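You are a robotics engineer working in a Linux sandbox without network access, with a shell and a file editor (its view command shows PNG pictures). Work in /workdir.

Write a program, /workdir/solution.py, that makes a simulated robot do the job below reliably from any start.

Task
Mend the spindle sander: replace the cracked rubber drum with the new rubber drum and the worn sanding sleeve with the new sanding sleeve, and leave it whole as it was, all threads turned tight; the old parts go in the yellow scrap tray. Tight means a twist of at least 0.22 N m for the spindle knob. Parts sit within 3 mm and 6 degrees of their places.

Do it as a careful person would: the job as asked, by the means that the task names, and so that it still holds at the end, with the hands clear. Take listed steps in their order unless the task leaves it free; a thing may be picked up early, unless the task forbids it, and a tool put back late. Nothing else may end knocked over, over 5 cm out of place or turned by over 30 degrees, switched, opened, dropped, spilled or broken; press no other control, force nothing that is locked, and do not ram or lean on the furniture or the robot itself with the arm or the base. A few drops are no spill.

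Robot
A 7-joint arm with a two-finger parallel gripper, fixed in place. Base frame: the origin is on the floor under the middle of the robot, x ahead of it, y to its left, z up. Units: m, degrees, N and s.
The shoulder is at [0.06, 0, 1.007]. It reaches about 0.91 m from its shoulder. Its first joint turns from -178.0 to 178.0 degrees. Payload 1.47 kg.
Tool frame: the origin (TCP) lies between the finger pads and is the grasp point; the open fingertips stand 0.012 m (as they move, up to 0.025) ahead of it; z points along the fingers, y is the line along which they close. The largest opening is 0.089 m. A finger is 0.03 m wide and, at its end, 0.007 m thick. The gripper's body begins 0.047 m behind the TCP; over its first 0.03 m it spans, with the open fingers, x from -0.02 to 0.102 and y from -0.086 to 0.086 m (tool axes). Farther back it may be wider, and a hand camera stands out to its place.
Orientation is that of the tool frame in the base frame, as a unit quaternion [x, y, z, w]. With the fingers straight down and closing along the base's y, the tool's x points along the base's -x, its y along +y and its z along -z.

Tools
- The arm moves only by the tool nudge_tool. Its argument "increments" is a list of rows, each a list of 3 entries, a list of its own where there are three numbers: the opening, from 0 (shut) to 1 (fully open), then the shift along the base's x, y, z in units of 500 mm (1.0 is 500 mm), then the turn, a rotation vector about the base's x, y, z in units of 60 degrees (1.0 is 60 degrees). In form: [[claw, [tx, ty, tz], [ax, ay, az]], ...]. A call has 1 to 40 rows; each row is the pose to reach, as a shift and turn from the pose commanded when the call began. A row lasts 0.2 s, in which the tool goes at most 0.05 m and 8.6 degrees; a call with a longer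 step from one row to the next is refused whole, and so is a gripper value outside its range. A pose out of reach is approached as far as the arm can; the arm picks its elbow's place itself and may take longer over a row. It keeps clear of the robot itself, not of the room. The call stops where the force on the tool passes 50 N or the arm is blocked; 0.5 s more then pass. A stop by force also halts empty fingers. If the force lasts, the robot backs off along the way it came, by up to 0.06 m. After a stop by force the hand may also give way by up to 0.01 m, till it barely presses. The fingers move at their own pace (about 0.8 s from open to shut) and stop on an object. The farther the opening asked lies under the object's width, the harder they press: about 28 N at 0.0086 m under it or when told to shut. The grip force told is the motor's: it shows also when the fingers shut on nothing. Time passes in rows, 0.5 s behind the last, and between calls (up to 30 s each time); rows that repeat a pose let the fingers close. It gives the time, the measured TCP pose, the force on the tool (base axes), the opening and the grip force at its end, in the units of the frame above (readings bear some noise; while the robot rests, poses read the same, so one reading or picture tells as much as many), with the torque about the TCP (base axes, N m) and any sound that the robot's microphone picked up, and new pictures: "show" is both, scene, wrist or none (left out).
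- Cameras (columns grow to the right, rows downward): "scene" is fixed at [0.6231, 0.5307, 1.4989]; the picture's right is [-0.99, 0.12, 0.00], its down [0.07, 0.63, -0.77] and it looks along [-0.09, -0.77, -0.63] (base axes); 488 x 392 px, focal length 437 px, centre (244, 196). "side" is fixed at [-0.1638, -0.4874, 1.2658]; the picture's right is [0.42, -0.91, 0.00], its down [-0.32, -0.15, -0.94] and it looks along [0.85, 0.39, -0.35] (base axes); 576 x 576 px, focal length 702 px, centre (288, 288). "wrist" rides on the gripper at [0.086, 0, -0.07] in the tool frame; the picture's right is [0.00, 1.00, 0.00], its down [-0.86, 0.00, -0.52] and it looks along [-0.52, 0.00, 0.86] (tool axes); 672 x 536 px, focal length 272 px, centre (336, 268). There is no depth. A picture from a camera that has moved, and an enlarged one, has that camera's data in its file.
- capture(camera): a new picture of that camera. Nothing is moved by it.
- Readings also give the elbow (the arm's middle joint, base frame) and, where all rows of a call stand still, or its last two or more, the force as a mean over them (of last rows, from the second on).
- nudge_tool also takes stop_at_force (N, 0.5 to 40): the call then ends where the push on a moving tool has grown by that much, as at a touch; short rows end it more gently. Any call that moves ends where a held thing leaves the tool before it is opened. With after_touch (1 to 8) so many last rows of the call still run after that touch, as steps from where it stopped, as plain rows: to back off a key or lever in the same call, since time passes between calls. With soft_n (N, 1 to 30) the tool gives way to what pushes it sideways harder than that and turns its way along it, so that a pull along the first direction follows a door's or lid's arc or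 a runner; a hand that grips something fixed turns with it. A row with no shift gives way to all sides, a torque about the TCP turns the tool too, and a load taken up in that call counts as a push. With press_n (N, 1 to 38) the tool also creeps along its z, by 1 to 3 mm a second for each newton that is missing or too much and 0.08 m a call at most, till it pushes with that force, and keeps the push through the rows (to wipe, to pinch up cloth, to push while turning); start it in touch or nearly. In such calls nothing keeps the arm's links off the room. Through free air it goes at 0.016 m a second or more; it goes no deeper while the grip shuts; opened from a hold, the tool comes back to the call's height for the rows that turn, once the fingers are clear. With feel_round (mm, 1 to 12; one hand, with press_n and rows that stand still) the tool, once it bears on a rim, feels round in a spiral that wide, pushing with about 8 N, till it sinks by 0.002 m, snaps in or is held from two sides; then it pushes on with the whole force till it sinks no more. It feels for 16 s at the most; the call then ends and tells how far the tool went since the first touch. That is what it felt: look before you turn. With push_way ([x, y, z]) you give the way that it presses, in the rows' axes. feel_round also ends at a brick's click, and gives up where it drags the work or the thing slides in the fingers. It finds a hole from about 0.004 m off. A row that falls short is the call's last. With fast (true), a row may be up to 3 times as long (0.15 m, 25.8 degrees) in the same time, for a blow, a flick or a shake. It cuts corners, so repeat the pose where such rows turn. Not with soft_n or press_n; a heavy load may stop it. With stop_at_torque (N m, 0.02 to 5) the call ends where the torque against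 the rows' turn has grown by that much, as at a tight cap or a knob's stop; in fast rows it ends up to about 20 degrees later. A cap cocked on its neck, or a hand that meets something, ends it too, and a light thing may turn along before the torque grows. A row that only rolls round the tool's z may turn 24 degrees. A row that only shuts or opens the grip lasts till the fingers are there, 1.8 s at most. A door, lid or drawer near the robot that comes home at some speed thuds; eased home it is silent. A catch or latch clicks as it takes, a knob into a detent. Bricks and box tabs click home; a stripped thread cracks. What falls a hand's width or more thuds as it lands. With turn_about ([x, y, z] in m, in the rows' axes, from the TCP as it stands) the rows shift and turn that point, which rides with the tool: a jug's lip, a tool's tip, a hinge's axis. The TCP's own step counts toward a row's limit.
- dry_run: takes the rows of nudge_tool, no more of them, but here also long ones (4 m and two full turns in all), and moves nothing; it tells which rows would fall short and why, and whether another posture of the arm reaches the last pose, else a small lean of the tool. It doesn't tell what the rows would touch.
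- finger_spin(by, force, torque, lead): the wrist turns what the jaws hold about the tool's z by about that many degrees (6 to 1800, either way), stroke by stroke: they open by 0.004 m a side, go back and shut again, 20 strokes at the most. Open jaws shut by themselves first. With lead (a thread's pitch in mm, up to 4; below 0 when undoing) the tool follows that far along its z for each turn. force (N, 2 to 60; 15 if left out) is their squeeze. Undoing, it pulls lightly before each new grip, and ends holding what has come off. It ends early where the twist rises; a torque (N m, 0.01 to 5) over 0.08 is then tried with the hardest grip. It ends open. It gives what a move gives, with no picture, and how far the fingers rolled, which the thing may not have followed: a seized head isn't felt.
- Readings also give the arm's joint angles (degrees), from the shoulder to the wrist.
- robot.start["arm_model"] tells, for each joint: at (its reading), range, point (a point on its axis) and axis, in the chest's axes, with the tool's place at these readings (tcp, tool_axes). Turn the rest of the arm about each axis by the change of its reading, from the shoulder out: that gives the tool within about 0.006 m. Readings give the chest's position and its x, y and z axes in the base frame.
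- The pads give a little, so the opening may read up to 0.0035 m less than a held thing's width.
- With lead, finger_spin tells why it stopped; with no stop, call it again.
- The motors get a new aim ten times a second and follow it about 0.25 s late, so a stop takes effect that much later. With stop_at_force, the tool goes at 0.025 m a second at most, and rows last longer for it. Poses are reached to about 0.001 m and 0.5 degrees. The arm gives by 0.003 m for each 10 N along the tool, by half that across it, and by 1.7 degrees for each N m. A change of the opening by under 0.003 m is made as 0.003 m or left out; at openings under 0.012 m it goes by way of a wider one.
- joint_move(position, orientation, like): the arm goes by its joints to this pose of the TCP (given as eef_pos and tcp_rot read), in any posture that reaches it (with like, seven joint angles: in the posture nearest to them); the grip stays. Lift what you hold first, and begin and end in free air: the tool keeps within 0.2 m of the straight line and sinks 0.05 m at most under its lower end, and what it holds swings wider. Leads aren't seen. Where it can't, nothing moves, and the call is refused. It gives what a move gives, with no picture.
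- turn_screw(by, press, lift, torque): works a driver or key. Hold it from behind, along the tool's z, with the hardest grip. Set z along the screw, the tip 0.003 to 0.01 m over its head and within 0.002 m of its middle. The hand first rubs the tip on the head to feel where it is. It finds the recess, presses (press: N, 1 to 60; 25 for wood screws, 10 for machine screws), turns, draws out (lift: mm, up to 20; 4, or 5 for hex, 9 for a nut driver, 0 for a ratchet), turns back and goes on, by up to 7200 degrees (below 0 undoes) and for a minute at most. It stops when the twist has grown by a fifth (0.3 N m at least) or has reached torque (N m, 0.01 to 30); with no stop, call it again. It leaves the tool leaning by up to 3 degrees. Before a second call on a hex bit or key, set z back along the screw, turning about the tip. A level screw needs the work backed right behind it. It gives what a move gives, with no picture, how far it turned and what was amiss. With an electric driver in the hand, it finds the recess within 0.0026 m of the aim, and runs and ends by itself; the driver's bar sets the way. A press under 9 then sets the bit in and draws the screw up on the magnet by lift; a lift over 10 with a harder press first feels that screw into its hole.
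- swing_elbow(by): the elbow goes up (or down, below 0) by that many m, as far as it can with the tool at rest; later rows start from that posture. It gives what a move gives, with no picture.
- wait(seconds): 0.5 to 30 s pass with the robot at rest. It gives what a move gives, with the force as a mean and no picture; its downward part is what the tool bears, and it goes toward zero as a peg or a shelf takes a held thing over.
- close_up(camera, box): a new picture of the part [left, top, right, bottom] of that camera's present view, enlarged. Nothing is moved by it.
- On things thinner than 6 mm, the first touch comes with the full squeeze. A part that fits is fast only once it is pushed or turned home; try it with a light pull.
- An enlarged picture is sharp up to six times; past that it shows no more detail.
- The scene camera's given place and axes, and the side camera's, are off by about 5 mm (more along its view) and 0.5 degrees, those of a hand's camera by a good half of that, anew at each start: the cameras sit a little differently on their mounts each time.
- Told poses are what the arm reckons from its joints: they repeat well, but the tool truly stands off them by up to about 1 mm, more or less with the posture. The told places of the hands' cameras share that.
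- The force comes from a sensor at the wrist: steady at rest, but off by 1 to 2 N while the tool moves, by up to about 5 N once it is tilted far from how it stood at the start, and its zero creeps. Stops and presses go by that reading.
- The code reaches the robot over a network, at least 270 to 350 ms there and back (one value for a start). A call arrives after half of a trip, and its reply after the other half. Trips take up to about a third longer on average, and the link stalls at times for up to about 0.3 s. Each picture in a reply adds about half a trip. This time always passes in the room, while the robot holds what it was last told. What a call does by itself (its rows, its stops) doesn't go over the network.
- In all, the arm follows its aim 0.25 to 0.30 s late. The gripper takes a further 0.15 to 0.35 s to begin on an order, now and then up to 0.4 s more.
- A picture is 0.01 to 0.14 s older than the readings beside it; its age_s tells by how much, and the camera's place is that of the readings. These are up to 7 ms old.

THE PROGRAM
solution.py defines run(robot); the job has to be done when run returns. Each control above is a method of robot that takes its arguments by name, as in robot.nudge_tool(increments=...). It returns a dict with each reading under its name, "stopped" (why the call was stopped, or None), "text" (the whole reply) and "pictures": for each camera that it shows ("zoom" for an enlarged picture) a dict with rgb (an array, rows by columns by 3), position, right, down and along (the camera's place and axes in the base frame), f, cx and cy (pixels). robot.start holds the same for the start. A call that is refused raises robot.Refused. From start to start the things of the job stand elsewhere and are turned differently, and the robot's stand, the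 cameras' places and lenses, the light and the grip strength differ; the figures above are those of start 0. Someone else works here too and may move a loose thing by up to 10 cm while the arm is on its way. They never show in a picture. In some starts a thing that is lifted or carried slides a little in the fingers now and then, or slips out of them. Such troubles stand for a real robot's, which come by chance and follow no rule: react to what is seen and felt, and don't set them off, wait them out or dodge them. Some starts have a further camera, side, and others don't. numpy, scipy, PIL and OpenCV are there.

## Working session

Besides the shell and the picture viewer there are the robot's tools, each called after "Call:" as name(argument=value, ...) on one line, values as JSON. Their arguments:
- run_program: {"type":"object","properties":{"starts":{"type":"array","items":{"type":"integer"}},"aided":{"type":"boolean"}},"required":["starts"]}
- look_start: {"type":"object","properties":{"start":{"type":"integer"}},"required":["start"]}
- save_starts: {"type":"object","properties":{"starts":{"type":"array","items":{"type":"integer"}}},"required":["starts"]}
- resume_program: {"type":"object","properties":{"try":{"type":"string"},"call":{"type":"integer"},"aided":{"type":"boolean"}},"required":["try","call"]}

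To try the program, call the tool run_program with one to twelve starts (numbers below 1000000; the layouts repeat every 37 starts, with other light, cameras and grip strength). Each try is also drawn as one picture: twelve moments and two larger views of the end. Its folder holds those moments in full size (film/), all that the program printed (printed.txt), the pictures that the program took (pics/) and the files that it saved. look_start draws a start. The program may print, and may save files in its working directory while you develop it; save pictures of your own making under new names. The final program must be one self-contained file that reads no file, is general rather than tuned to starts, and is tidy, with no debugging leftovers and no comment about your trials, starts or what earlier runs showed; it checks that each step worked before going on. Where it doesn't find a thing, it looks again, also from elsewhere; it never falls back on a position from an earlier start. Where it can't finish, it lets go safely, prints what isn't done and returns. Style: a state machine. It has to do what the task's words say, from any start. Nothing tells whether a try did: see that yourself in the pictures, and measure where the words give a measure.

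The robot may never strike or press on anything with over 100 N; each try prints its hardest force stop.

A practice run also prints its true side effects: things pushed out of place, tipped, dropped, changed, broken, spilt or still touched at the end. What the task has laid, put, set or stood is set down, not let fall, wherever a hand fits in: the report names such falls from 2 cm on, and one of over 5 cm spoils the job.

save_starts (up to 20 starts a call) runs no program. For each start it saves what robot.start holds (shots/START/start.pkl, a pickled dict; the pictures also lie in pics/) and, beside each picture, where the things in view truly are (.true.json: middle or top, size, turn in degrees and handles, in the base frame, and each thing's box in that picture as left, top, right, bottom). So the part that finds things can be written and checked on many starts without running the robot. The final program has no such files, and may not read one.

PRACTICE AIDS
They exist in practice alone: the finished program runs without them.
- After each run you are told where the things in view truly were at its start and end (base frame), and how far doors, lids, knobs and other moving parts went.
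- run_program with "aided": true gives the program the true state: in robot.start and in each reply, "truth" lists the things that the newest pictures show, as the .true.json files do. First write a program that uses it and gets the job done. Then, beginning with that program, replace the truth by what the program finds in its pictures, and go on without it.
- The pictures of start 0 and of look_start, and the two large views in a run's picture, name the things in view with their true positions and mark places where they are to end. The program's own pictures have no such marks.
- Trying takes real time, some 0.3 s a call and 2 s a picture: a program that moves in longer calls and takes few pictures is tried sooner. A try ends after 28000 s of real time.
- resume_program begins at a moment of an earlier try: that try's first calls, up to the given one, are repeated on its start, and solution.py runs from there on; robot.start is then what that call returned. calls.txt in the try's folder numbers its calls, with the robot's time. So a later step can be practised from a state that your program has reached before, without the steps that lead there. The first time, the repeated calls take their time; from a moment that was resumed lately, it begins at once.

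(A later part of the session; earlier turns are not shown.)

```bash
cd /workdir; cat > tab.py <<'E'
import json,glob,pickle,numpy as np
for s in range(37):
    T={}
    seen={}
    for c in ['scene','side','wrist']:
        try: d=json.load(open(f'shots/{s}/pics/000_{c}.true.json'))
        except: continue
        for t in d['things']:
            T[t['name']]=t; seen.setdefault(t['name'],[]).append(c[:2])
    st=pickle.load(open(f'shots/{s}/start.pkl','rb'))
    print('==',s,st['eef_pos'],st['tcp_rot'],list(st['pictures']),st['chest position'],st['joint angles'])
    for n,t in T.items():
        print('   ',n,t.get('centre',t.get('top')),t['size'],t['yaw'],t.get('foot_top_z'),seen[n])
E
python3 tab.py | head -330; ls /workdir/shots/*/pics/*side.png | wc -l
```

```text
== 0 [0.3841, 0.076, 1.1355] [0.0, 1.0, 0.0, 0.0] ['scene', 'wrist', 'side'] [-0.0001, -0.0001, 1.0069] [80.9, -42.1, -40.9, 112.5, -26.6, 100.7, -137.1]
    new rubber drum [0.431, -0.288, 0.77] [0.032, 0.032, 0.06] -67.0 [0.74, 0.8] ['sc', 'si', 'wr']
    new sanding sleeve [0.488, -0.411, 0.77] [0.036, 0.036, 0.059] -141.0 [0.74, 0.799] ['sc', 'si', 'wr']
    top flange [0.59, -0.223, 0.892] [0.036, 0.038, 0.011] -135.0 [0.887, 0.898] ['sc', 'si', 'wr']
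    spindle spacer [0.59, -0.223, 0.906] [0.021, 0.022, 0.016] -135.0 [0.898, 0.914] ['sc', 'si', 'wr']
    spindle knob [0.59, -0.223, 0.925] [0.038, 0.038, 0.022] -135.0 [0.914, 0.936] ['sc', 'si', 'wr']
    worn sanding sleeve [0.59, -0.223, 0.857] [0.036, 0.036, 0.059] -135.0 [0.827, 0.886] ['sc', 'si', 'wr']
    yellow scrap tray [0.708, -0.027, 0.744] [0.104, 0.144] -129.0 None ['sc', 'si', 'wr']
== 1 [0.3902, -0.0315, 1.1999] [0.001, 1.0, 0.0, 0.0] ['scene', 'wrist', 'side'] [-0.0, 0.0, 1.0069] [-86.2, -42.2, 42.5, 97.6, 29.6, 113.2, 140.7]
    new rubber drum [0.276, -0.36, 0.77] [0.032, 0.032, 0.06] 118.0 [0.74, 0.8] ['sc', 'si', 'wr']
    new sanding sleeve [0.511, -0.596, 0.77] [0.036, 0.036, 0.059] -87.0 [0.74, 0.799] ['sc', 'si', 'wr']
    top flange [0.484, -0.4, 0.892] [0.036, 0.038, 0.011] -135.0 [0.887, 0.898] ['sc', 'si', 'wr']
    spindle spacer [0.484, -0.4, 0.906] [0.021, 0.022, 0.016] -135.0 [0.898, 0.914] ['sc', 'si', 'wr']
    spindle knob [0.484, -0.4, 0.925] [0.038, 0.038, 0.022] -135.0 [0.914, 0.936] ['sc', 'si', 'wr']
    worn sanding sleeve [0.484, -0.4, 0.857] [0.036, 0.036, 0.059] -135.0 [0.827, 0.886] ['sc', 'si', 'wr']
    yellow scrap tray [0.551, -0.227, 0.744] [0.104, 0.144] -112.0 None ['sc', 'si', 'wr']
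== 2 [0.3137, -0.0663, 1.1717] [0.001, 1.0, 0.0, 0.0] ['scene', 'wrist', 'side'] [0.0001, 0.0003, 1.0069] [-90.1, -54.8, 32.2, 112.2, 28.7, 115.0, 122.9]
    new rubber drum [0.504, -0.427, 0.77] [0.032, 0.032, 0.06] -27.0 [0.74, 0.8] ['sc', 'si', 'wr']
    new sanding sleeve [0.359, -0.291, 0.77] [0.036, 0.036, 0.059] -82.0 [0.74, 0.799] ['sc', 'si', 'wr']
    top flange [0.59, -0.294, 0.892] [0.036, 0.038, 0.011] -135.0 [0.887, 0.898] ['sc', 'si', 'wr']
    spindle spacer [0.59, -0.294, 0.906] [0.021, 0.022, 0.016] -135.0 [0.898, 0.914] ['sc', 'si', 'wr']
    spindle knob [0.59, -0.294, 0.925] [0.038, 0.038, 0.022] -135.0 [0.914, 0.936] ['sc', 'si', 'wr']
    worn sanding sleeve [0.59, -0.294, 0.857] [0.036, 0.036, 0.059] -135.0 [0.827, 0.886] ['sc', 'si', 'wr']
    yellow scrap tray [0.722, -0.118, 0.744] [0.104, 0.144] -126.0 None ['sc', 'si', 'wr']
== 3 [0.1105, -0.3633, 1.1446] [0.0, 1.0, 0.0, 0.0] ['scene', 'wrist', 'side'] [-0.0001, 0.0, 1.007] [-82.0, -19.5, 0.0, 107.3, 0.0, 92.2, 98.0]
    new rubber drum [0.249, -0.331, 0.77] [0.032, 0.032, 0.06] -37.0 [0.74, 0.8] ['sc', 'si', 'wr']
    new sanding sleeve [0.378, -0.465, 0.77] [0.036, 0.036, 0.059] 43.0 [0.74, 0.799] ['sc', 'si', 'wr']
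    top flange [0.449, -0.294, 0.892] [0.036, 0.038, 0.011] -135.0 [0.887, 0.898] ['sc', 'si', 'wr']
    spindle spacer [0.449, -0.294, 0.906] [0.021, 0.022, 0.016] -135.0 [0.898, 0.914] ['sc', 'si', 'wr']
    spindle knob [0.449, -0.294, 0.925] [0.038, 0.038, 0.022] -135.0 [0.914, 0.936] ['sc', 'si', 'wr']
    worn sanding sleeve [0.449, -0.294, 0.857] [0.036, 0.036, 0.059] -135.0 [0.827, 0.886] ['sc', 'si', 'wr']
    yellow scrap tray [0.563, -0.088, 0.744] [0.104, 0.144] -114.0 None ['sc', 'si', 'wr']
== 4 [0.2163, -0.313, 1.1107] [0.0, 1.0, 0.0, 0.0] ['scene', 'wrist', 'side'] [0.0003, 0.0, 1.0067] [-61.1, -24.1, -1.8, 116.7, -0.7, 87.4, 117.3]
    new rubber drum [0.298, -0.361, 0.77] [0.032, 0.032, 0.06] -117.0 [0.74, 0.8] ['sc', 'si', 'wr']
    new sanding sleeve [0.422, -0.505, 0.77] [0.036, 0.036, 0.059] 126.0 [0.74, 0.799] ['sc', 'si', 'wr']
    top flange [0.449, -0.294, 0.892] [0.036, 0.038, 0.011] -135.0 [0.887, 0.898] ['sc', 'si', 'wr']
    spindle spacer [0.449, -0.294, 0.906] [0.021, 0.022, 0.016] -135.0 [0.898, 0.914] ['sc', 'si', 'wr']
    spindle knob [0.449, -0.294, 0.925] [0.038, 0.038, 0.022] -135.0 [0.914, 0.936] ['sc', 'si', 'wr']
    worn sanding sleeve [0.449, -0.294, 0.857] [0.036, 0.036, 0.059] -135.0 [0.827, 0.886] ['sc', 'si', 'wr']
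    yellow scrap tray [0.572, -0.091, 0.744] [0.104, 0.144] -111.0 None ['sc', 'si', 'wr']
== 5 [0.2092, -0.387, 1.1578] [0.0, 1.0, 0.0, -0.001] ['scene', 'wrist', 'side'] [0.0, 0.0001, 1.0069] [-68.6, -9.7, -0.3, 96.0, -0.1, 93.8, 111.1]
    new rubber drum [0.431, -0.385, 0.77] [0.032, 0.032, 0.06] -103.0 [0.74, 0.8] ['sc', 'si', 'wr']
    new sanding sleeve [0.379, -0.207, 0.77] [0.036, 0.036, 0.059] -31.0 [0.74, 0.799] ['sc', 'si', 'wr']
    top flange [0.555, -0.258, 0.892] [0.036, 0.038, 0.011] -135.0 [0.887, 0.898] ['sc', 'si', 'wr']
    spindle spacer [0.555, -0.258, 0.906] [0.021, 0.022, 0.016] -135.0 [0.898, 0.914] ['sc', 'si', 'wr']
    spindle knob [0.555, -0.258, 0.925] [0.038, 0.038, 0.022] -135.0 [0.914, 0.936] ['sc', 'si', 'wr']
    worn sanding sleeve [0.555, -0.258, 0.857] [0.036, 0.036, 0.059] -135.0 [0.827, 0.886] ['sc', 'si', 'wr']
    yellow scrap tray [0.635, -0.078, 0.744] [0.104, 0.144] -107.0 None ['sc', 'si', 'wr']
== 6 [0.326, 0.2631, 1.1959] [-0.001, 1.0, -0.001, 0.0] ['scene', 'wrist', 'side'] [0.0001, -0.0001, 1.0071] [44.5, -14.8, 0.2, 94.2, 0.0, 100.6, -135.4]
    new rubber drum [0.547, -0.154, 0.77] [0.032, 0.032, 0.06] 163.0 [0.74, 0.8] ['sc', 'si', 'wr']
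    new sanding sleeve [0.698, -0.182, 0.77] [0.036, 0.036, 0.059] 23.0 [0.74, 0.799] ['sc', 'si', 'wr']
    top flange [0.675, 0.06, 0.892] [0.036, 0.038, 0.011] -90.0 [0.887, 0.898] ['sc', 'si', 'wr']
    spindle spacer [0.675, 0.06, 0.906] [0.021, 0.022, 0.016] -90.0 [0.898, 0.914] ['sc', 'si', 'wr']
    spindle knob [0.675, 0.06, 0.925] [0.038, 0.038, 0.022] -90.0 [0.914, 0.936] ['sc', 'si', 'wr']
    worn sanding sleeve [0.675, 0.06, 0.857] [0.036, 0.036, 0.059] -90.0 [0.827, 0.886] ['sc', 'si', 'wr']
    yellow scrap tray [0.633, 0.29, 0.744] [0.104, 0.144] -105.0 None ['sc', 'si', 'wr']
== 7 [0.1126, -0.3792, 1.211] [0.0, 1.0, 0.0, 0.0] ['scene', 'wrist', 'side'] [0.0, 0.0001, 1.0069] [-82.2, -11.9, 0.1, 88.8, 0.0, 103.1, 97.9]
    new rubber drum [0.356, -0.348, 0.77] [0.032, 0.032, 0.06] -36.0 [0.74, 0.8] ['sc', 'si', 'wr']
    new sanding sleeve [0.411, -0.389, 0.77] [0.036, 0.036, 0.059] -139.0 [0.74, 0.799] ['sc', 'si', 'wr']
    top flange [0.484, -0.258, 0.892] [0.036, 0.038, 0.011] -135.0 [0.887, 0.898] ['sc', 'si', 'wr']
    spindle spacer [0.484, -0.258, 0.906] [0.021, 0.022, 0.016] -135.0 [0.898, 0.914] ['sc', 'si', 'wr']
    spindle knob [0.484, -0.258, 0.925] [0.038, 0.038, 0.022] -135.0 [0.914, 0.936] ['sc', 'si', 'wr']
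    worn sanding sleeve [0.484, -0.258, 0.857] [0.036, 0.036, 0.059] -135.0 [0.827, 0.886] ['sc', 'si', 'wr']
    yellow scrap tray [0.603, -0.091, 0.744] [0.104, 0.144] -130.0 None ['sc', 'si', 'wr']
== 8 [0.1525, -0.4543, 1.1157] [-0.001, 1.0, -0.001, 0.001] ['scene', 'wrist', 'side'] [0.0, -0.0001, 1.007] [-76.2, -2.2, -2.2, 95.0, 0.0, 87.1, 101.4]
    new rubber drum [0.505, -0.481, 0.77] [0.032, 0.032, 0.06] 58.0 [0.74, 0.8] ['sc', 'si', 'wr']
    new sanding sleeve [0.424, -0.459, 0.77] [0.036, 0.036, 0.059] -43.0 [0.74, 0.799] ['sc', 'si', 'wr']
    top flange [0.59, -0.294, 0.892] [0.036, 0.038, 0.011] -135.0 [0.887, 0.898] ['sc', 'si', 'wr']
    spindle spacer [0.59, -0.294, 0.906] [0.021, 0.022, 0.016] -135.0 [0.898, 0.914] ['sc', 'si', 'wr']
    spindle knob [0.59, -0.294, 0.925] [0.038, 0.038, 0.022] -135.0 [0.914, 0.936] ['sc', 'si', 'wr']
    worn sanding sleeve [0.59, -0.294, 0.857] [0.036, 0.036, 0.059] -135.0 [0.827, 0.886] ['sc', 'si', 'wr']
    yellow scrap tray [0.714, -0.096, 0.744] [0.104, 0.144] -141.0 None ['sc', 'si', 'wr']
== 9 [0.1877, -0.3101, 1.1985] [0.0, 1.0, 0.0, 0.0] ['scene', 'wrist', 'side'] [0.0001, -0.0001, 1.0069] [-66.8, -21.8, -0.5, 99.8, -0.2, 101.9, 112.6]
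    new rubber drum [0.34, -0.321, 0.77] [0.032, 0.032, 0.06] 90.0 [0.74, 0.8] ['sc', 'si', 'wr']
    new sanding sleeve [0.347, -0.56, 0.77] [0.036, 0.036, 0.059] -82.0 [0.74, 0.799] ['sc', 'si', 'wr']
    top flange [0.484, -0.4, 0.892] [0.036, 0.038, 0.011] -135.0 [0.887, 0.898] ['sc', 'si', 'wr']
    spindle spacer [0.484, -0.4, 0.906] [0.021, 0.022, 0.016] -135.0 [0.898, 0.914] ['sc', 'si', 'wr']
    spindle knob [0.484, -0.4, 0.925] [0.038, 0.038, 0.022] -135.0 [0.914, 0.936] ['sc', 'si', 'wr']
    worn sanding sleeve [0.484, -0.4, 0.857] [0.036, 0.036, 0.059] -135.0 [0.827, 0.886] ['sc', 'si', 'wr']
    yellow scrap tray [0.55, -0.217, 0.744] [0.104, 0.144] -107.0 None ['sc', 'si', 'wr']
== 10 [0.4377, -0.1873, 1.1808] [0.001, 1.0, 0.001, 0.0] ['scene', 'wrist', 'side'] [-0.0, 0.0, 1.007] [-45.0, -7.2, 16.6, 89.1, 2.1, 97.9, 151.9]
    new rubber drum [0.437, -0.383, 0.77] [0.032, 0.032, 0.06] 87.0 [0.74, 0.8] ['sc', 'si', 'wr']
    new sanding sleeve [0.429, -0.301, 0.77] [0.036, 0.036, 0.059] 115.0 [0.74, 0.799] ['sc', 'si', 'wr']
    top flange [0.59, -0.294, 0.892] [0.036, 0.038, 0.011] -135.0 [0.887, 0.898] ['sc', 'si', 'wr']
    spindle spacer [0.59, -0.294, 0.906] [0.021, 0.022, 0.016] -135.0 [0.898, 0.914] ['sc', 'si', 'wr']
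    spindle knob [0.59, -0.294, 0.925] [0.038, 0.038, 0.022] -135.0 [0.914, 0.936] ['sc', 'si', 'wr']
    worn sanding sleeve [0.59, -0.294, 0.857] [0.036, 0.036, 0.059] -135.0 [0.827, 0.886] ['sc', 'si', 'wr']
    yellow scrap tray [0.742, -0.107, 0.744] [0.104, 0.144] -115.0 None ['sc', 'si', 'wr']
== 11 [0.2463, -0.3319, 1.131] [0.0, 1.0, 0.0, 0.0] ['scene', 'wrist', 'side'] [0.0001, -0.0001, 1.007] [-60.3, -17.6, -0.3, 107.9, -0.1, 89.7, 119.4]
    new rubber drum [0.464, -0.345, 0.77] [0.032, 0.032, 0.06] 166.0 [0.74, 0.8] ['sc', 'si', 'wr']
    new sanding sleeve [0.555, -0.392, 0.77] [0.036, 0.036, 0.059] 26.0 [0.74, 0.799] ['sc', 'si', 'wr']
    top flange [0.626, -0.258, 0.892] [0.036, 0.038, 0.011] -135.0 [0.887, 0.898] ['sc', 'si', 'wr']
    spindle spacer [0.626, -0.258, 0.906] [0.021, 0.022, 0.016] -135.0 [0.898, 0.914] ['sc', 'si', 'wr']
    spindle knob [0.626, -0.258, 0.925] [0.038, 0.038, 0.022] -135.0 [0.914, 0.936] ['sc', 'si', 'wr']
    worn sanding sleeve [0.626, -0.258, 0.857] [0.036, 0.036, 0.059] -135.0 [0.827, 0.886] ['sc', 'si', 'wr']
    yellow scrap tray [0.77, -0.081, 0.744] [0.104, 0.144] -135.0 None ['sc', 'si', 'wr']
== 12 [0.1878, -0.3195, 1.2122] [0.001, 1.0, 0.0, 0.0] ['scene', 'wrist', 'side'] [-0.0001, -0.0002, 1.007] [-67.8, -18.9, -0.2, 95.0, -0.1, 103.9, 111.9]
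    new rubber drum [0.546, -0.503, 0.77] [0.032, 0.032, 0.06] -88.0 [0.74, 0.8] ['sc', 'si', 'wr']
    new sanding sleeve [0.437, -0.41, 0.77] [0.036, 0.036, 0.059] 147.0 [0.74, 0.799] ['sc', 'si', 'wr']
    top flange [0.59, -0.223, 0.892] [0.036, 0.038, 0.011] -135.0 [0.887, 0.898] ['sc', 'si', 'wr']
    spindle spacer [0.59, -0.223, 0.906] [0.021, 0.022, 0.016] -135.0 [0.898, 0.914] ['sc', 'si', 'wr']
    spindle knob [0.59, -0.223, 0.925] [0.038, 0.038, 0.022] -135.0 [0.914, 0.936] ['sc', 'si', 'wr']
    worn sanding sleeve [0.59, -0.223, 0.857] [0.036, 0.036, 0.059] -135.0 [0.827, 0.886] ['sc', 'si', 'wr']
    yellow scrap tray [0.75, -0.026, 0.744] [0.104, 0.144] -124.0 None ['sc', 'si', 'wr']
== 13 [0.4158, -0.2856, 1.1504] [0.0, 1.0, 0.0, -0.001] ['scene', 'wrist', 'side'] [-0.0001, 0.0, 1.0072] [-12.7, -2.2, -25.2, 88.9, -1.0, 93.1, 142.1]
    new rubber drum [0.399, -0.528, 0.77] [0.032, 0.032, 0.06] 162.0 [0.74, 0.8] ['sc', 'si', 'wr']
    new sanding sleeve [0.365, -0.4, 0.77] [0.036, 0.036, 0.059] 122.0 [0.74, 0.799] ['sc', 'si', 'wr']
    top flange [0.52, -0.294, 0.892] [0.036, 0.038, 0.011] -135.0 [0.887, 0.898] ['sc', 'si', 'wr']
    spindle spacer [0.52, -0.294, 0.906] [0.021, 0.022, 0.016] -135.0 [0.898, 0.914] ['sc', 'si', 'wr']
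    spindle knob [0.52, -0.294, 0.925] [0.038, 0.038, 0.022] -135.0 [0.914, 0.936] ['sc', 'si', 'wr']
    worn sanding sleeve [0.52, -0.294, 0.857] [0.036, 0.036, 0.059] -135.0 [0.827, 0.886] ['sc', 'si', 'wr']
    yellow scrap tray [0.618, -0.125, 0.744] [0.104, 0.144] -138.0 None ['sc', 'si', 'wr']
== 14 [0.3862, 0.0981, 1.1228] [0.001, 1.0, 0.0, -0.001] ['scene', 'wrist', 'side'] [-0.0, 0.0, 1.007] [70.7, -34.7, -36.3, 114.7, -19.8, 94.3, -141.9]
    new rubber drum [0.554, -0.412, 0.77] [0.032, 0.032, 0.06] 29.0 [0.74, 0.8] ['sc', 'si', 'wr']
    new sanding sleeve [0.445, -0.374, 0.77] [0.036, 0.036, 0.059] -4.0 [0.74, 0.799] ['sc', 'si', 'wr']
    top flange [0.555, -0.258, 0.892] [0.036, 0.038, 0.011] -135.0 [0.887, 0.898] ['sc', 'si', 'wr']
    spindle spacer [0.555, -0.258, 0.906] [0.021, 0.022, 0.016] -135.0 [0.898, 0.914] ['sc', 'si', 'wr']
    spindle knob [0.555, -0.258, 0.925] [0.038, 0.038, 0.022] -135.0 [0.914, 0.936] ['sc', 'si', 'wr']
    worn sanding sleeve [0.555, -0.258, 0.857] [0.036, 0.036, 0.059] -135.0 [0.827, 0.886] ['sc', 'si', 'wr']
    yellow scrap tray [0.675, -0.099, 0.744] [0.104, 0.144] -107.0 None ['sc', 'si', 'wr']
== 15 [0.2236, -0.412, 1.1922] [0.0, 1.0, 0.001, -0.001] ['scene', 'wrist', 'side'] [0.0001, -0.0001, 1.007] [-67.3, -1.4, -1.0, 81.0, 0.0, 100.5, 111.7]
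    new rubber drum [0.402, -0.463, 0.77] [0.032, 0.032, 0.06] -107.0 [0.74, 0.8] ['sc', 'si', 'wr']
    new sanding sleeve [0.377, -0.215, 0.77] [0.036, 0.036, 0.059] -75.0 [0.74, 0.799] ['sc', 'si', 'wr']
    top flange [0.52, -0.294, 0.892] [0.036, 0.038, 0.011] -135.0 [0.887, 0.898] ['sc', 'si', 'wr']
    spindle spacer [0.52, -0.294, 0.906] [0.021, 0.022, 0.016] -135.0 [0.898, 0.914] ['sc', 'si', 'wr']
    spindle knob [0.52, -0.294, 0.925] [0.038, 0.038, 0.022] -135.0 [0.914, 0.936] ['sc', 'si', 'wr']
    worn sanding sleeve [0.52, -0.294, 0.857] [0.036, 0.036, 0.059] -135.0 [0.827, 0.886] ['sc', 'si', 'wr']
    yellow scrap tray [0.675, -0.145, 0.744] [0.104, 0.144] -156.0 None ['sc', 'si', 'wr']
== 16 [0.0859, -0.3821, 1.2] [-0.001, 1.0, 0.0, 0.0] ['scene', 'wrist', 'side'] [0.0002, 0.0001, 1.007] [-85.8, -12.9, -0.2, 91.7, -0.1, 101.1, 93.9]
    new rubber drum [0.407, -0.551, 0.77] [0.032, 0.032, 0.06] 34.0 [0.74, 0.8] ['sc', 'si', 'wr']
    new sanding sleeve [0.297, -0.239, 0.77] [0.036, 0.036, 0.059] -26.0 [0.74, 0.799] ['sc', 'si', 'wr']
    top flange [0.449, -0.294, 0.892] [0.036, 0.038, 0.011] -135.0 [0.887, 0.898] ['sc', 'si', 'wr']
    spindle spacer [0.449, -0.294, 0.906] [0.021, 0.022, 0.016] -135.0 [0.898, 0.914] ['sc', 'si', 'wr']
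    spindle knob [0.449, -0.294, 0.925] [0.038, 0.038, 0.022] -135.0 [0.914, 0.936] ['sc', 'si', 'wr']
    worn sanding sleeve [0.449, -0.294, 0.857] [0.036, 0.036, 0.059] -135.0 [0.827, 0.886] ['sc', 'si', 'wr']
    yellow scrap tray [0.582, -0.138, 0.744] [0.104, 0.144] -126.0 None ['sc', 'si', 'wr']
== 17 [0.323, -0.3305, 1.1902] [0.001, 1.0, 0.001, -0.001] ['scene', 'wrist', 'side'] [0.0002, 0.0001, 1.007] [-50.0, -5.9, -1.3, 86.4, -0.2, 99.7, 128.7]
    new rubber drum [0.408, -0.533, 0.77] [0.032, 0.032, 0.06] -86.0 [0.74, 0.8] ['sc', 'si', 'wr']
    new sanding sleeve [0.274, -0.4, 0.77] [0.036, 0.036, 0.059] 22.0 [0.74, 0.799] ['sc', 'si', 'wr']
< truncated lines 140-157 >
...14] ['sc', 'si', 'wr']
    spindle knob [0.626, -0.329, 0.925] [0.038, 0.038, 0.022] -135.0 [0.914, 0.936] ['sc', 'si', 'wr']
    worn sanding sleeve [0.626, -0.329, 0.857] [0.036, 0.036, 0.059] -135.0 [0.827, 0.886] ['sc', 'si', 'wr']
    yellow scrap tray [0.748, -0.153, 0.744] [0.104, 0.144] -153.0 None ['sc', 'si', 'wr']
== 20 [0.2263, -0.4659, 1.1413] [-0.001, 1.0, 0.0, -0.001] ['scene', 'wrist', 'side'] [0.0, -0.0001, 1.007] [-69.6, 5.6, -0.8, 81.5, 0.0, 93.0, 109.5]
    new rubber drum [0.436, -0.458, 0.77] [0.032, 0.032, 0.06] 67.0 [0.74, 0.8] ['sc', 'si', 'wr']
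    new sanding sleeve [0.625, -0.602, 0.77] [0.036, 0.036, 0.059] -23.0 [0.74, 0.799] ['sc', 'si', 'wr']
    top flange [0.59, -0.364, 0.892] [0.036, 0.038, 0.011] -135.0 [0.887, 0.898] ['sc', 'si', 'wr']
    spindle spacer [0.59, -0.364, 0.906] [0.021, 0.022, 0.016] -135.0 [0.898, 0.914] ['sc', 'si', 'wr']
    spindle knob [0.59, -0.364, 0.925] [0.038, 0.038, 0.022] -135.0 [0.914, 0.936] ['sc', 'si', 'wr']
    worn sanding sleeve [0.59, -0.364, 0.857] [0.036, 0.036, 0.059] -135.0 [0.827, 0.886] ['sc', 'si', 'wr']
    yellow scrap tray [0.747, -0.165, 0.744] [0.104, 0.144] -162.0 None ['sc', 'si', 'wr']
== 21 [0.3749, 0.0301, 1.1416] [0.001, 1.0, 0.0, 0.001] ['scene', 'wrist', 'side'] [0.0001, 0.0, 1.007] [71.9, -44.4, -38.1, 113.5, -26.3, 102.6, -143.5]
    new rubber drum [0.345, -0.476, 0.77] [0.032, 0.032, 0.06] -72.0 [0.74, 0.8] ['sc', 'si', 'wr']
    new sanding sleeve [0.424, -0.506, 0.77] [0.036, 0.036, 0.059] 133.0 [0.74, 0.799] ['sc', 'si', 'wr']
    top flange [0.449, -0.294, 0.892] [0.036, 0.038, 0.011] -135.0 [0.887, 0.898] ['sc', 'si', 'wr']
    spindle spacer [0.449, -0.294, 0.906] [0.021, 0.022, 0.016] -135.0 [0.898, 0.914] ['sc', 'si', 'wr']
    spindle knob [0.449, -0.294, 0.925] [0.038, 0.038, 0.022] -135.0 [0.914, 0.936] ['sc', 'si', 'wr']
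    worn sanding sleeve [0.449, -0.294, 0.857] [0.036, 0.036, 0.059] -135.0 [0.827, 0.886] ['sc', 'si', 'wr']
    yellow scrap tray [0.579, -0.134, 0.744] [0.104, 0.144] -133.0 None ['sc', 'si', 'wr']
== 22 [0.3554, -0.2965, 1.187] [0.0, 1.0, 0.0, 0.0] ['scene', 'wrist', 'side'] [-0.0001, -0.0001, 1.0068] [-14.3, -8.1, -27.2, 88.1, -3.7, 99.0, 138.2]
    new rubber drum [0.333, -0.339, 0.77] [0.032, 0.032, 0.06] 51.0 [0.74, 0.8] ['sc', 'si', 'wr']
    new sanding sleeve [0.327, -0.454, 0.77] [0.036, 0.036, 0.059] -162.0 [0.74, 0.799] ['sc', 'si', 'wr']
    top flange [0.484, -0.258, 0.892] [0.036, 0.038, 0.011] -135.0 [0.887, 0.898] ['sc', 'si', 'wr']
    spindle spacer [0.484, -0.258, 0.906] [0.021, 0.022, 0.016] -135.0 [0.898, 0.914] ['sc', 'si', 'wr']
    spindle knob [0.484, -0.258, 0.925] [0.038, 0.038, 0.022] -135.0 [0.914, 0.936] ['sc', 'si', 'wr']
    worn sanding sleeve [0.484, -0.258, 0.857] [0.036, 0.036, 0.059] -135.0 [0.827, 0.886] ['sc', 'si', 'wr']
    yellow scrap tray [0.592, -0.09, 0.744] [0.104, 0.144] -127.0 None ['sc', 'si', 'wr']
== 23 [0.3911, -0.0116, 1.1875] [0.001, 1.0, 0.0, 0.002] ['scene', 'wrist', 'side'] [0.0001, -0.0002, 1.007] [-86.3, -46.5, 42.7, 100.3, 32.6, 113.5, 140.5]
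    new rubber drum [0.405, -0.363, 0.77] [0.032, 0.032, 0.06] -81.0 [0.74, 0.8] ['sc', 'si', 'wr']
    new sanding sleeve [0.43, -0.42, 0.77] [0.036, 0.036, 0.059] 132.0 [0.74, 0.799] ['sc', 'si', 'wr']
    top flange [0.555, -0.258, 0.892] [0.036, 0.038, 0.011] -135.0 [0.887, 0.898] ['sc', 'si', 'wr']
    spindle spacer [0.555, -0.258, 0.906] [0.021, 0.022, 0.016] -135.0 [0.898, 0.914] ['sc', 'si', 'wr']
    spindle knob [0.555, -0.258, 0.925] [0.038, 0.038, 0.022] -135.0 [0.914, 0.936] ['sc', 'si', 'wr']
    worn sanding sleeve [0.555, -0.258, 0.857] [0.036, 0.036, 0.059] -135.0 [0.827, 0.886] ['sc', 'si', 'wr']
    yellow scrap tray [0.61, -0.064, 0.744] [0.104, 0.144] -128.0 None ['sc', 'si', 'wr']
== 24 [0.4409, 0.0718, 1.1689] [0.0, 1.0, 0.0, 0.0] ['scene', 'wrist', 'side'] [0.0001, -0.0, 1.0071] [82.8, -28.3, -50.4, 97.3, -21.8, 100.8, -148.3]
    new rubber drum [0.528, -0.379, 0.77] [0.032, 0.032, 0.06] -69.0 [0.74, 0.8] ['sc', 'si', 'wr']
    new sanding sleeve [0.448, -0.369, 0.77] [0.036, 0.036, 0.059] -116.0 [0.74, 0.799] ['sc', 'si', 'wr']
    top flange [0.59, -0.223, 0.892] [0.036, 0.038, 0.011] -135.0 [0.887, 0.898] ['sc', 'si', 'wr']
    spindle spacer [0.59, -0.223, 0.906] [0.021, 0.022, 0.016] -135.0 [0.898, 0.914] ['sc', 'si', 'wr']
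    spindle knob [0.59, -0.223, 0.925] [0.038, 0.038, 0.022] -135.0 [0.914, 0.936] ['sc', 'si', 'wr']
    worn sanding sleeve [0.59, -0.223, 0.857] [0.036, 0.036, 0.059] -135.0 [0.827, 0.886] ['sc', 'si', 'wr']
    yellow scrap tray [0.717, -0.055, 0.744] [0.104, 0.144] -111.0 None ['sc', 'si', 'wr']
== 25 [0.3482, -0.1609, 1.1949] [0.0, 1.0, 0.0, 0.0] ['scene', 'wrist', 'side'] [0.0, 0.0, 1.007] [-36.7, -23.1, 5.1, 101.4, 2.1, 101.6, 148.5]
    new rubber drum [0.45, -0.479, 0.77] [0.032, 0.032, 0.06] 170.0 [0.74, 0.8] ['sc', 'si', 'wr']
    new sanding sleeve [0.343, -0.431, 0.77] [0.036, 0.036, 0.059] 87.0 [0.74, 0.799] ['sc', 'si', 'wr']
    top flange [0.52, -0.294, 0.892] [0.036, 0.038, 0.011] -135.0 [0.887, 0.898] ['sc', 'si', 'wr']
    spindle spacer [0.52, -0.294, 0.906] [0.021, 0.022, 0.016] -135.0 [0.898, 0.914] ['sc', 'si', 'wr']
    spindle knob [0.52, -0.294, 0.925] [0.038, 0.038, 0.022] -135.0 [0.914, 0.936] ['sc', 'si', 'wr']
    worn sanding sleeve [0.52, -0.294, 0.857] [0.036, 0.036, 0.059] -135.0 [0.827, 0.886] ['sc', 'si', 'wr']
    yellow scrap tray [0.613, -0.108, 0.744] [0.104, 0.144] -149.0 None ['sc', 'si', 'wr']
== 26 [0.1138, -0.373, 1.1876] [0.0, 1.0, 0.0, 0.0] ['scene', 'wrist', 'side'] [0.0, -0.0, 1.0072] [-81.4, -15.0, -0.4, 95.8, -0.1, 99.1, 98.3]
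    new rubber drum [0.331, -0.454, 0.77] [0.032, 0.032, 0.06] -129.0 [0.74, 0.8] ['sc', 'si', 'wr']
    new sanding sleeve [0.369, -0.547, 0.77] [0.036, 0.036, 0.059] 116.0 [0.74, 0.799] ['sc', 'si', 'wr']
    top flange [0.484, -0.329, 0.892] [0.036, 0.038, 0.011] -135.0 [0.887, 0.898] ['sc', 'si', 'wr']
    spindle spacer [0.484, -0.329, 0.906] [0.021, 0.022, 0.016] -135.0 [0.898, 0.914] ['sc', 'si', 'wr']
    spindle knob [0.484, -0.329, 0.925] [0.038, 0.038, 0.022] -135.0 [0.914, 0.936] ['sc', 'si', 'wr']
    worn sanding sleeve [0.484, -0.329, 0.857] [0.036, 0.036, 0.059] -135.0 [0.827, 0.886] ['sc', 'si', 'wr']
    yellow scrap tray [0.639, -0.13, 0.744] [0.104, 0.144] -169.0 None ['sc', 'si', 'wr']
== 27 [0.4101, 0.0037, 1.1235] [0.0, 1.0, -0.001, 0.0] ['scene', 'wrist', 'side'] [-0.0002, -0.0002, 1.007] [-78.3, -46.9, 46.7, 111.6, 32.9, 102.3, 145.6]
    new rubber drum [0.484, -0.591, 0.77] [0.032, 0.032, 0.06] 0.0 [0.74, 0.8] ['sc', 'si', 'wr']
    new sanding sleeve [0.345, -0.547, 0.77] [0.036, 0.036, 0.059] -178.0 [0.74, 0.799] ['sc', 'si', 'wr']
    top flange [0.555, -0.4, 0.892] [0.036, 0.038, 0.011] -135.0 [0.887, 0.898] ['sc', 'si', 'wr']
    spindle spacer [0.555, -0.4, 0.906] [0.021, 0.022, 0.016] -135.0 [0.898, 0.914] ['sc', 'si', 'wr']
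    spindle knob [0.555, -0.4, 0.925] [0.038, 0.038, 0.022] -135.0 [0.914, 0.936] ['sc', 'si', 'wr']
    worn sanding sleeve [0.555, -0.4, 0.857] [0.036, 0.036, 0.059] -135.0 [0.827, 0.886] ['sc', 'si', 'wr']
    yellow scrap tray [0.652, -0.215, 0.744] [0.104, 0.144] -118.0 None ['sc', 'si', 'wr']
== 28 [0.3133, -0.3407, 1.21] [0.001, 1.0, 0.0, 0.0] ['scene', 'wrist', 'side'] [-0.0, 0.0001, 1.007] [-53.1, -3.8, -0.2, 80.5, 0.0, 103.3, 126.7]
    new rubber drum [0.584, -0.527, 0.77] [0.032, 0.032, 0.06] 10.0 [0.74, 0.8] ['sc', 'si', 'wr']
    new sanding sleeve [0.43, -0.36, 0.77] [0.036, 0.036, 0.059] 24.0 [0.74, 0.799] ['sc', 'si', 'wr']
    top flange [0.555, -0.258, 0.892] [0.036, 0.038, 0.011] -135.0 [0.887, 0.898] ['sc', 'si', 'wr']
    spindle spacer [0.555, -0.258, 0.906] [0.021, 0.022, 0.016] -135.0 [0.898, 0.914] ['sc', 'si', 'wr']
    spindle knob [0.555, -0.258, 0.925] [0.038, 0.038, 0.022] -135.0 [0.914, 0.936] ['sc', 'si', 'wr']
    worn sanding sleeve [0.555, -0.258, 0.857] [0.036, 0.036, 0.059] -135.0 [0.827, 0.886] ['sc', 'si', 'wr']
    yellow scrap tray [0.664, -0.107, 0.744] [0.104, 0.144] -131.0 None ['sc', 'si', 'wr']
== 29 [0.2781, -0.4492, 1.1249] [0.0, 1.0, 0.0, 0.0] ['scene', 'wrist', 'side'] [0.0, 0.0001, 1.0071] [-62.8, 5.7, -1.4, 84.2, 0.1, 90.2, 115.8]
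    new rubber drum [0.421, -0.398, 0.77] [0.032, 0.032, 0.06] -79.0 [0.74, 0.8] ['sc', 'si', 'wr']
    new sanding sleeve [0.359, -0.157, 0.77] [0.036, 0.036, 0.059] 173.0 [0.74, 0.799] ['sc', 'si', 'wr']
    top flange [0.555, -0.187, 0.892] [0.036, 0.038, 0.011] -135.0 [0.887, 0.898] ['sc', 'si', 'wr']
    spindle spacer [0.555, -0.187, 0.906] [0.021, 0.022, 0.016] -135.0 [0.898, 0.914] ['sc', 'si', 'wr']
    spindle knob [0.555, -0.187, 0.925] [0.038, 0.038, 0.022] -135.0 [0.914, 0.936] ['sc', 'si', 'wr']
    worn sanding sleeve [0.555, -0.187, 0.857] [0.036, 0.036, 0.059] -135.0 [0.827, 0.886] ['sc', 'si', 'wr']
    yellow scrap tray [0.635, 0.038, 0.744] [0.104, 0.144] -167.0 None ['sc', 'si', 'wr']
== 30 [0.1227, -0.3719, 1.2089] [0.0, 1.0, 0.0, 0.001] ['scene', 'wrist', 'side'] [-0.0, 0.0001, 1.007] [-77.6, -13.2, -2.3, 90.4, -0.5, 102.8, 100.0]
    new rubber drum [0.367, -0.462, 0.77] [0.032, 0.032, 0.06] -155.0 [0.74, 0.8] ['sc', 'si', 'wr']
    new sanding sleeve [0.35, -0.543, 0.77] [0.036, 0.036, 0.059] 149.0 [0.74, 0.799] ['sc', 'si', 'wr']
    top flange [0.52, -0.364, 0.892] [0.036, 0.038, 0.011] -135.0 [0.887, 0.898] ['sc', 'si', 'wr']
    spindle spacer [0.52, -0.364, 0.906] [0.021, 0.022, 0.016] -135.0 [0.898, 0.914] ['sc', 'si', 'wr']
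    spindle knob [0.52, -0.364, 0.925] [0.038, 0.038, 0.022] -135.0 [0.914, 0.936] ['sc', 'si', 'wr']
    worn sanding sleeve [0.52, -0.364, 0.857] [0.036, 0.036, 0.059] -135.0 [0.827, 0.886] ['sc', 'si', 'wr']
    yellow scrap tray [0.689, -0.16, 0.744] [0.104, 0.144] -134.0 None ['sc', 'si', 'wr']
== 31 [0.3866, -0.0619, 1.19] [0.001, 1.0, 0.0, 0.0] ['scene', 'wrist', 'side'] [0.0001, -0.0002, 1.007] [-85.1, -39.8, 41.5, 100.3, 26.8, 109.5, 138.8]
    new rubber drum [0.397, -0.465, 0.77] [0.032, 0.032, 0.06] 12.0 [0.74, 0.8] ['sc', 'si', 'wr']
    new sanding sleeve [0.423, -0.565, 0.77] [0.036, 0.036, 0.059] 115.0 [0.74, 0.799] ['sc', 'si', 'wr']
    top flange [0.555, -0.4, 0.892] [0.036, 0.038, 0.011] -135.0 [0.887, 0.898] ['sc', 'si', 'wr']
    spindle spacer [0.555, -0.4, 0.906] [0.021, 0.022, 0.016] -135.0 [0.898, 0.914] ['sc', 'si', 'wr']
    spindle knob [0.555, -0.4, 0.925] [0.038, 0.038, 0.022] -135.0 [0.914, 0.936] ['sc', 'si', 'wr']
    worn sanding sleeve [0.555, -0.4, 0.857] [0.036, 0.036, 0.059] -135.0 [0.827, 0.886] ['sc', 'si', 'wr']
    yellow scrap tray [0.625, -0.189, 0.744] [0.104, 0.144] -126.0 None ['sc', 'si', 'wr']
== 32 [0.4041, -0.018, 1.1753] [0.001, 1.0, 0.0, 0.0] ['scene', 'wrist', 'side'] [-0.0001, -0.0001, 1.0068] [80.4, -44.8, -45.1, 101.3, -32.2, 110.4, -147.4]
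    new rubber drum [0.496, -0.166, 0.77] [0.032, 0.032, 0.06] 49.0 [0.74, 0.8] ['sc', 'si', 'wr']
    new sanding sleeve [0.633, -0.541, 0.77] [0.036, 0.036, 0.059] 65.0 [0.74, 0.799] ['sc', 'si', 'wr']
    top flange [0.626, -0.258, 0.892] [0.036, 0.038, 0.011] -135.0 [0.887, 0.898] ['sc', 'si', 'wr']
    spindle spacer [0.626, -0.258, 0.906] [0.021, 0.022, 0.016] -135.0 [0.898, 0.914] ['sc', 'si', 'wr']
    spindle knob [0.626, -0.258, 0.925] [0.038, 0.038, 0.022] -135.0 [0.914, 0.936] ['sc', 'si', 'wr']
    worn sanding sleeve [0.626, -0.258, 0.857] [0.036, 0.036, 0.059] -135.0 [0.827, 0.886] ['sc', 'si', 'wr']
    yellow scrap tray [0.651, -0.084, 0.744] [0.104, 0.144] -97.0 None ['sc', 'si', 'wr']
== 33 [0.4195, -0.1862, 1.1401] [0.0, 1.0, 0.0, 0.0] ['scene', 'wrist', 'side'] [-0.0, -0.0001, 1.0069] [-45.6, -13.1, 15.4, 101.7, 3.4, 90.9, 149.4]
    new rubber drum [0.331, -0.286, 0.77] [0.032, 0.032, 0.06] -174.0 [0.74, 0.8] ['sc', 'si', 'wr']
    new sanding sleeve [0.335, -0.424, 0.77] [0.036, 0.036, 0.059] -169.0 [0.74, 0.799] ['sc', 'si', 'wr']
    top flange [0.52, -0.294, 0.892] [0.036, 0.038, 0.011] -135.0 [0.887, 0.898] ['sc', 'si', 'wr']
    spindle spacer [0.52, -0.294, 0.906] [0.021, 0.022, 0.016] -135.0 [0.898, 0.914] ['sc', 'si', 'wr']
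    spindle knob [0.52, -0.294, 0.925] [0.038, 0.038, 0.022] -135.0 [0.914, 0.936] ['sc', 'si', 'wr']
    worn sanding sleeve [0.52, -0.294, 0.857] [0.036, 0.036, 0.059] -135.0 [0.827, 0.886] ['sc', 'si', 'wr']
    yellow scrap tray [0.645, -0.142, 0.744] [0.104, 0.144] -126.0 None ['sc', 'si', 'wr']
== 34 [-0.1603, 0.3575, 1.1514] [0.0, 1.0, 0.0, 0.0] ['scene', 'wrist', 'side'] [0.0001, -0.0001, 1.0069] [134.1, -9.3, -10.9, 96.5, -1.7, 92.7, -56.8]
    new rubber drum [0.188, 0.476, 0.77] [0.032, 0.032, 0.06] 112.0 [0.74, 0.8] ['sc', 'si', 'wr']
    new sanding sleeve [0.428, 0.453, 0.77] [0.036, 0.036, 0.059] -32.0 [0.74, 0.799] ['sc', 'si', 'wr']
    top flange [0.223, 0.59, 0.892] [0.036, 0.038, 0.011] -45.0 [0.887, 0.898] ['sc', 'si', 'wr']
    spindle spacer [0.223, 0.59, 0.906] [0.021, 0.022, 0.016] -45.0 [0.898, 0.914] ['sc', 'si', 'wr']
    spindle knob [0.223, 0.59, 0.925] [0.038, 0.038, 0.022] -45.0 [0.914, 0.936] ['sc', 'si', 'wr']
    worn sanding sleeve [0.223, 0.59, 0.857] [0.036, 0.036, 0.059] -45.0 [0.827, 0.886] ['sc', 'si', 'wr']
    yellow scrap tray [0.03, 0.779, 0.744] [0.104, 0.144] -39.0 None ['sc', 'si', 'wr']
== 35 [0.4423, 0.1452, 1.1302] [-0.001, 1.0, -0.002, 0.0] ['scene', 'wrist', 'side'] [0.0001, -0.0, 1.0071] [84.9, -21.8, -50.3, 102.3, -16.7, 92.0, -144.0]
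    new rubber drum [0.616, 0.01, 0.77] [0.032, 0.032, 0.06] -24.0 [0.74, 0.8] ['sc', 'si', 'wr']
    new sanding sleeve [0.705, -0.055, 0.77] [0.036, 0.036, 0.059] -41.0 [0.74, 0.799] ['sc', 'si', 'wr']
    top flange [0.675, 0.16, 0.892] [0.036, 0.038, 0.011] -90.0 [0.887, 0.898] ['sc', 'si', 'wr']
    spindle spacer [0.675, 0.16, 0.906] [0.021, 0.022, 0.016] -90.0 [0.898, 0.914] ['sc', 'si', 'wr']
    spindle knob [0.675, 0.16, 0.925] [0.038, 0.038, 0.022] -90.0 [0.914, 0.936] ['sc', 'si', 'wr']
    worn sanding sleeve [0.675, 0.16, 0.857] [0.036, 0.036, 0.059] -90.0 [0.827, 0.886] ['sc', 'si', 'wr']
    yellow scrap tray [0.65, 0.421, 0.744] [0.104, 0.144] -64.0 None ['sc', 'si', 'wr']
== 36 [0.3916, -0.0111, 1.2101] [0.001, 1.0, 0.0, 0.0] ['scene', 'wrist', 'side'] [0.0, 0.0, 1.0069] [-98.1, -50.5, 42.4, 93.5, 37.9, 122.0, 134.5]
    new rubber drum [0.319, -0.446, 0.77] [0.032, 0.032, 0.06] 39.0 [0.74, 0.8] ['sc', 'si', 'wr']
    new sanding sleeve [0.41, -0.538, 0.77] [0.036, 0.036, 0.059] 135.0 [0.74, 0.799] ['sc', 'si', 'wr']
    top flange [0.52, -0.435, 0.892] [0.036, 0.038, 0.011] -135.0 [0.887, 0.898] ['sc', 'si', 'wr']
    spindle spacer [0.52, -0.435, 0.906] [0.021, 0.022, 0.016] -135.0 [0.898, 0.914] ['sc', 'si', 'wr']
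    spindle knob [0.52, -0.435, 0.925] [0.038, 0.038, 0.022] -135.0 [0.914, 0.936] ['sc', 'si', 'wr']
    worn sanding sleeve [0.52, -0.435, 0.857] [0.036, 0.036, 0.059] -135.0 [0.827, 0.886] ['sc', 'si', 'wr']
    yellow scrap tray [0.683, -0.274, 0.744] [0.104, 0.144] -133.0 None ['sc', 'si', 'wr']
37
```

```bash
cd /workdir; mkdir -p v; cat > mont.py <<'E'
import sys,numpy as np
from PIL import Image, ImageDraw
def mont(files,out,cols,scale=1.0,labels=None):
    ims=[Image.open(f).convert('RGB') if isinstance(f,str) else Image.fromarray(f) for f in files]
    w=int(max(i.width for i in ims)*scale);h=int(max(i.height for i in ims)*scale)
    rows=(len(ims)+cols-1)//cols
    M=Image.new('RGB',(w*cols,h*rows))
    for k,i in enumerate(ims):
        i=i.resize((int(i.width*scale),int(i.height*scale)),Image.LANCZOS)
        ImageDraw.Draw(i).text((3,3),str(labels[k] if labels else k),fill=(255,0,0))
        M.paste(i,((k%cols)*w,(k//cols)*h))
    M.save(out)
if __name__=='__main__':
    mont(sys.argv[4:],sys.argv[1],int(sys.argv[2]),float(sys.argv[3]),[f.split('/')[-1] for f in sys.argv[4:]])
E
python3 -c "
from mont import *
mont([f'shots/{s}/pics/000_scene.png' for s in range(12)],'v/sc.png',4)
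mont([f'shots/{s}/pics/000_side.png' for s in range(12)],'v/si.png',4,0.8)
mont([f'shots/{s}/pics/000_wrist.png' for s in range(12)],'v/wr.png',4,0.7)
Image.open('shots/0/pics/000_side.png').crop((260,170,576,576)).resize((948,1218),Image.LANCZOS).save('v/a.png')
"
```

```text
(no output)
```

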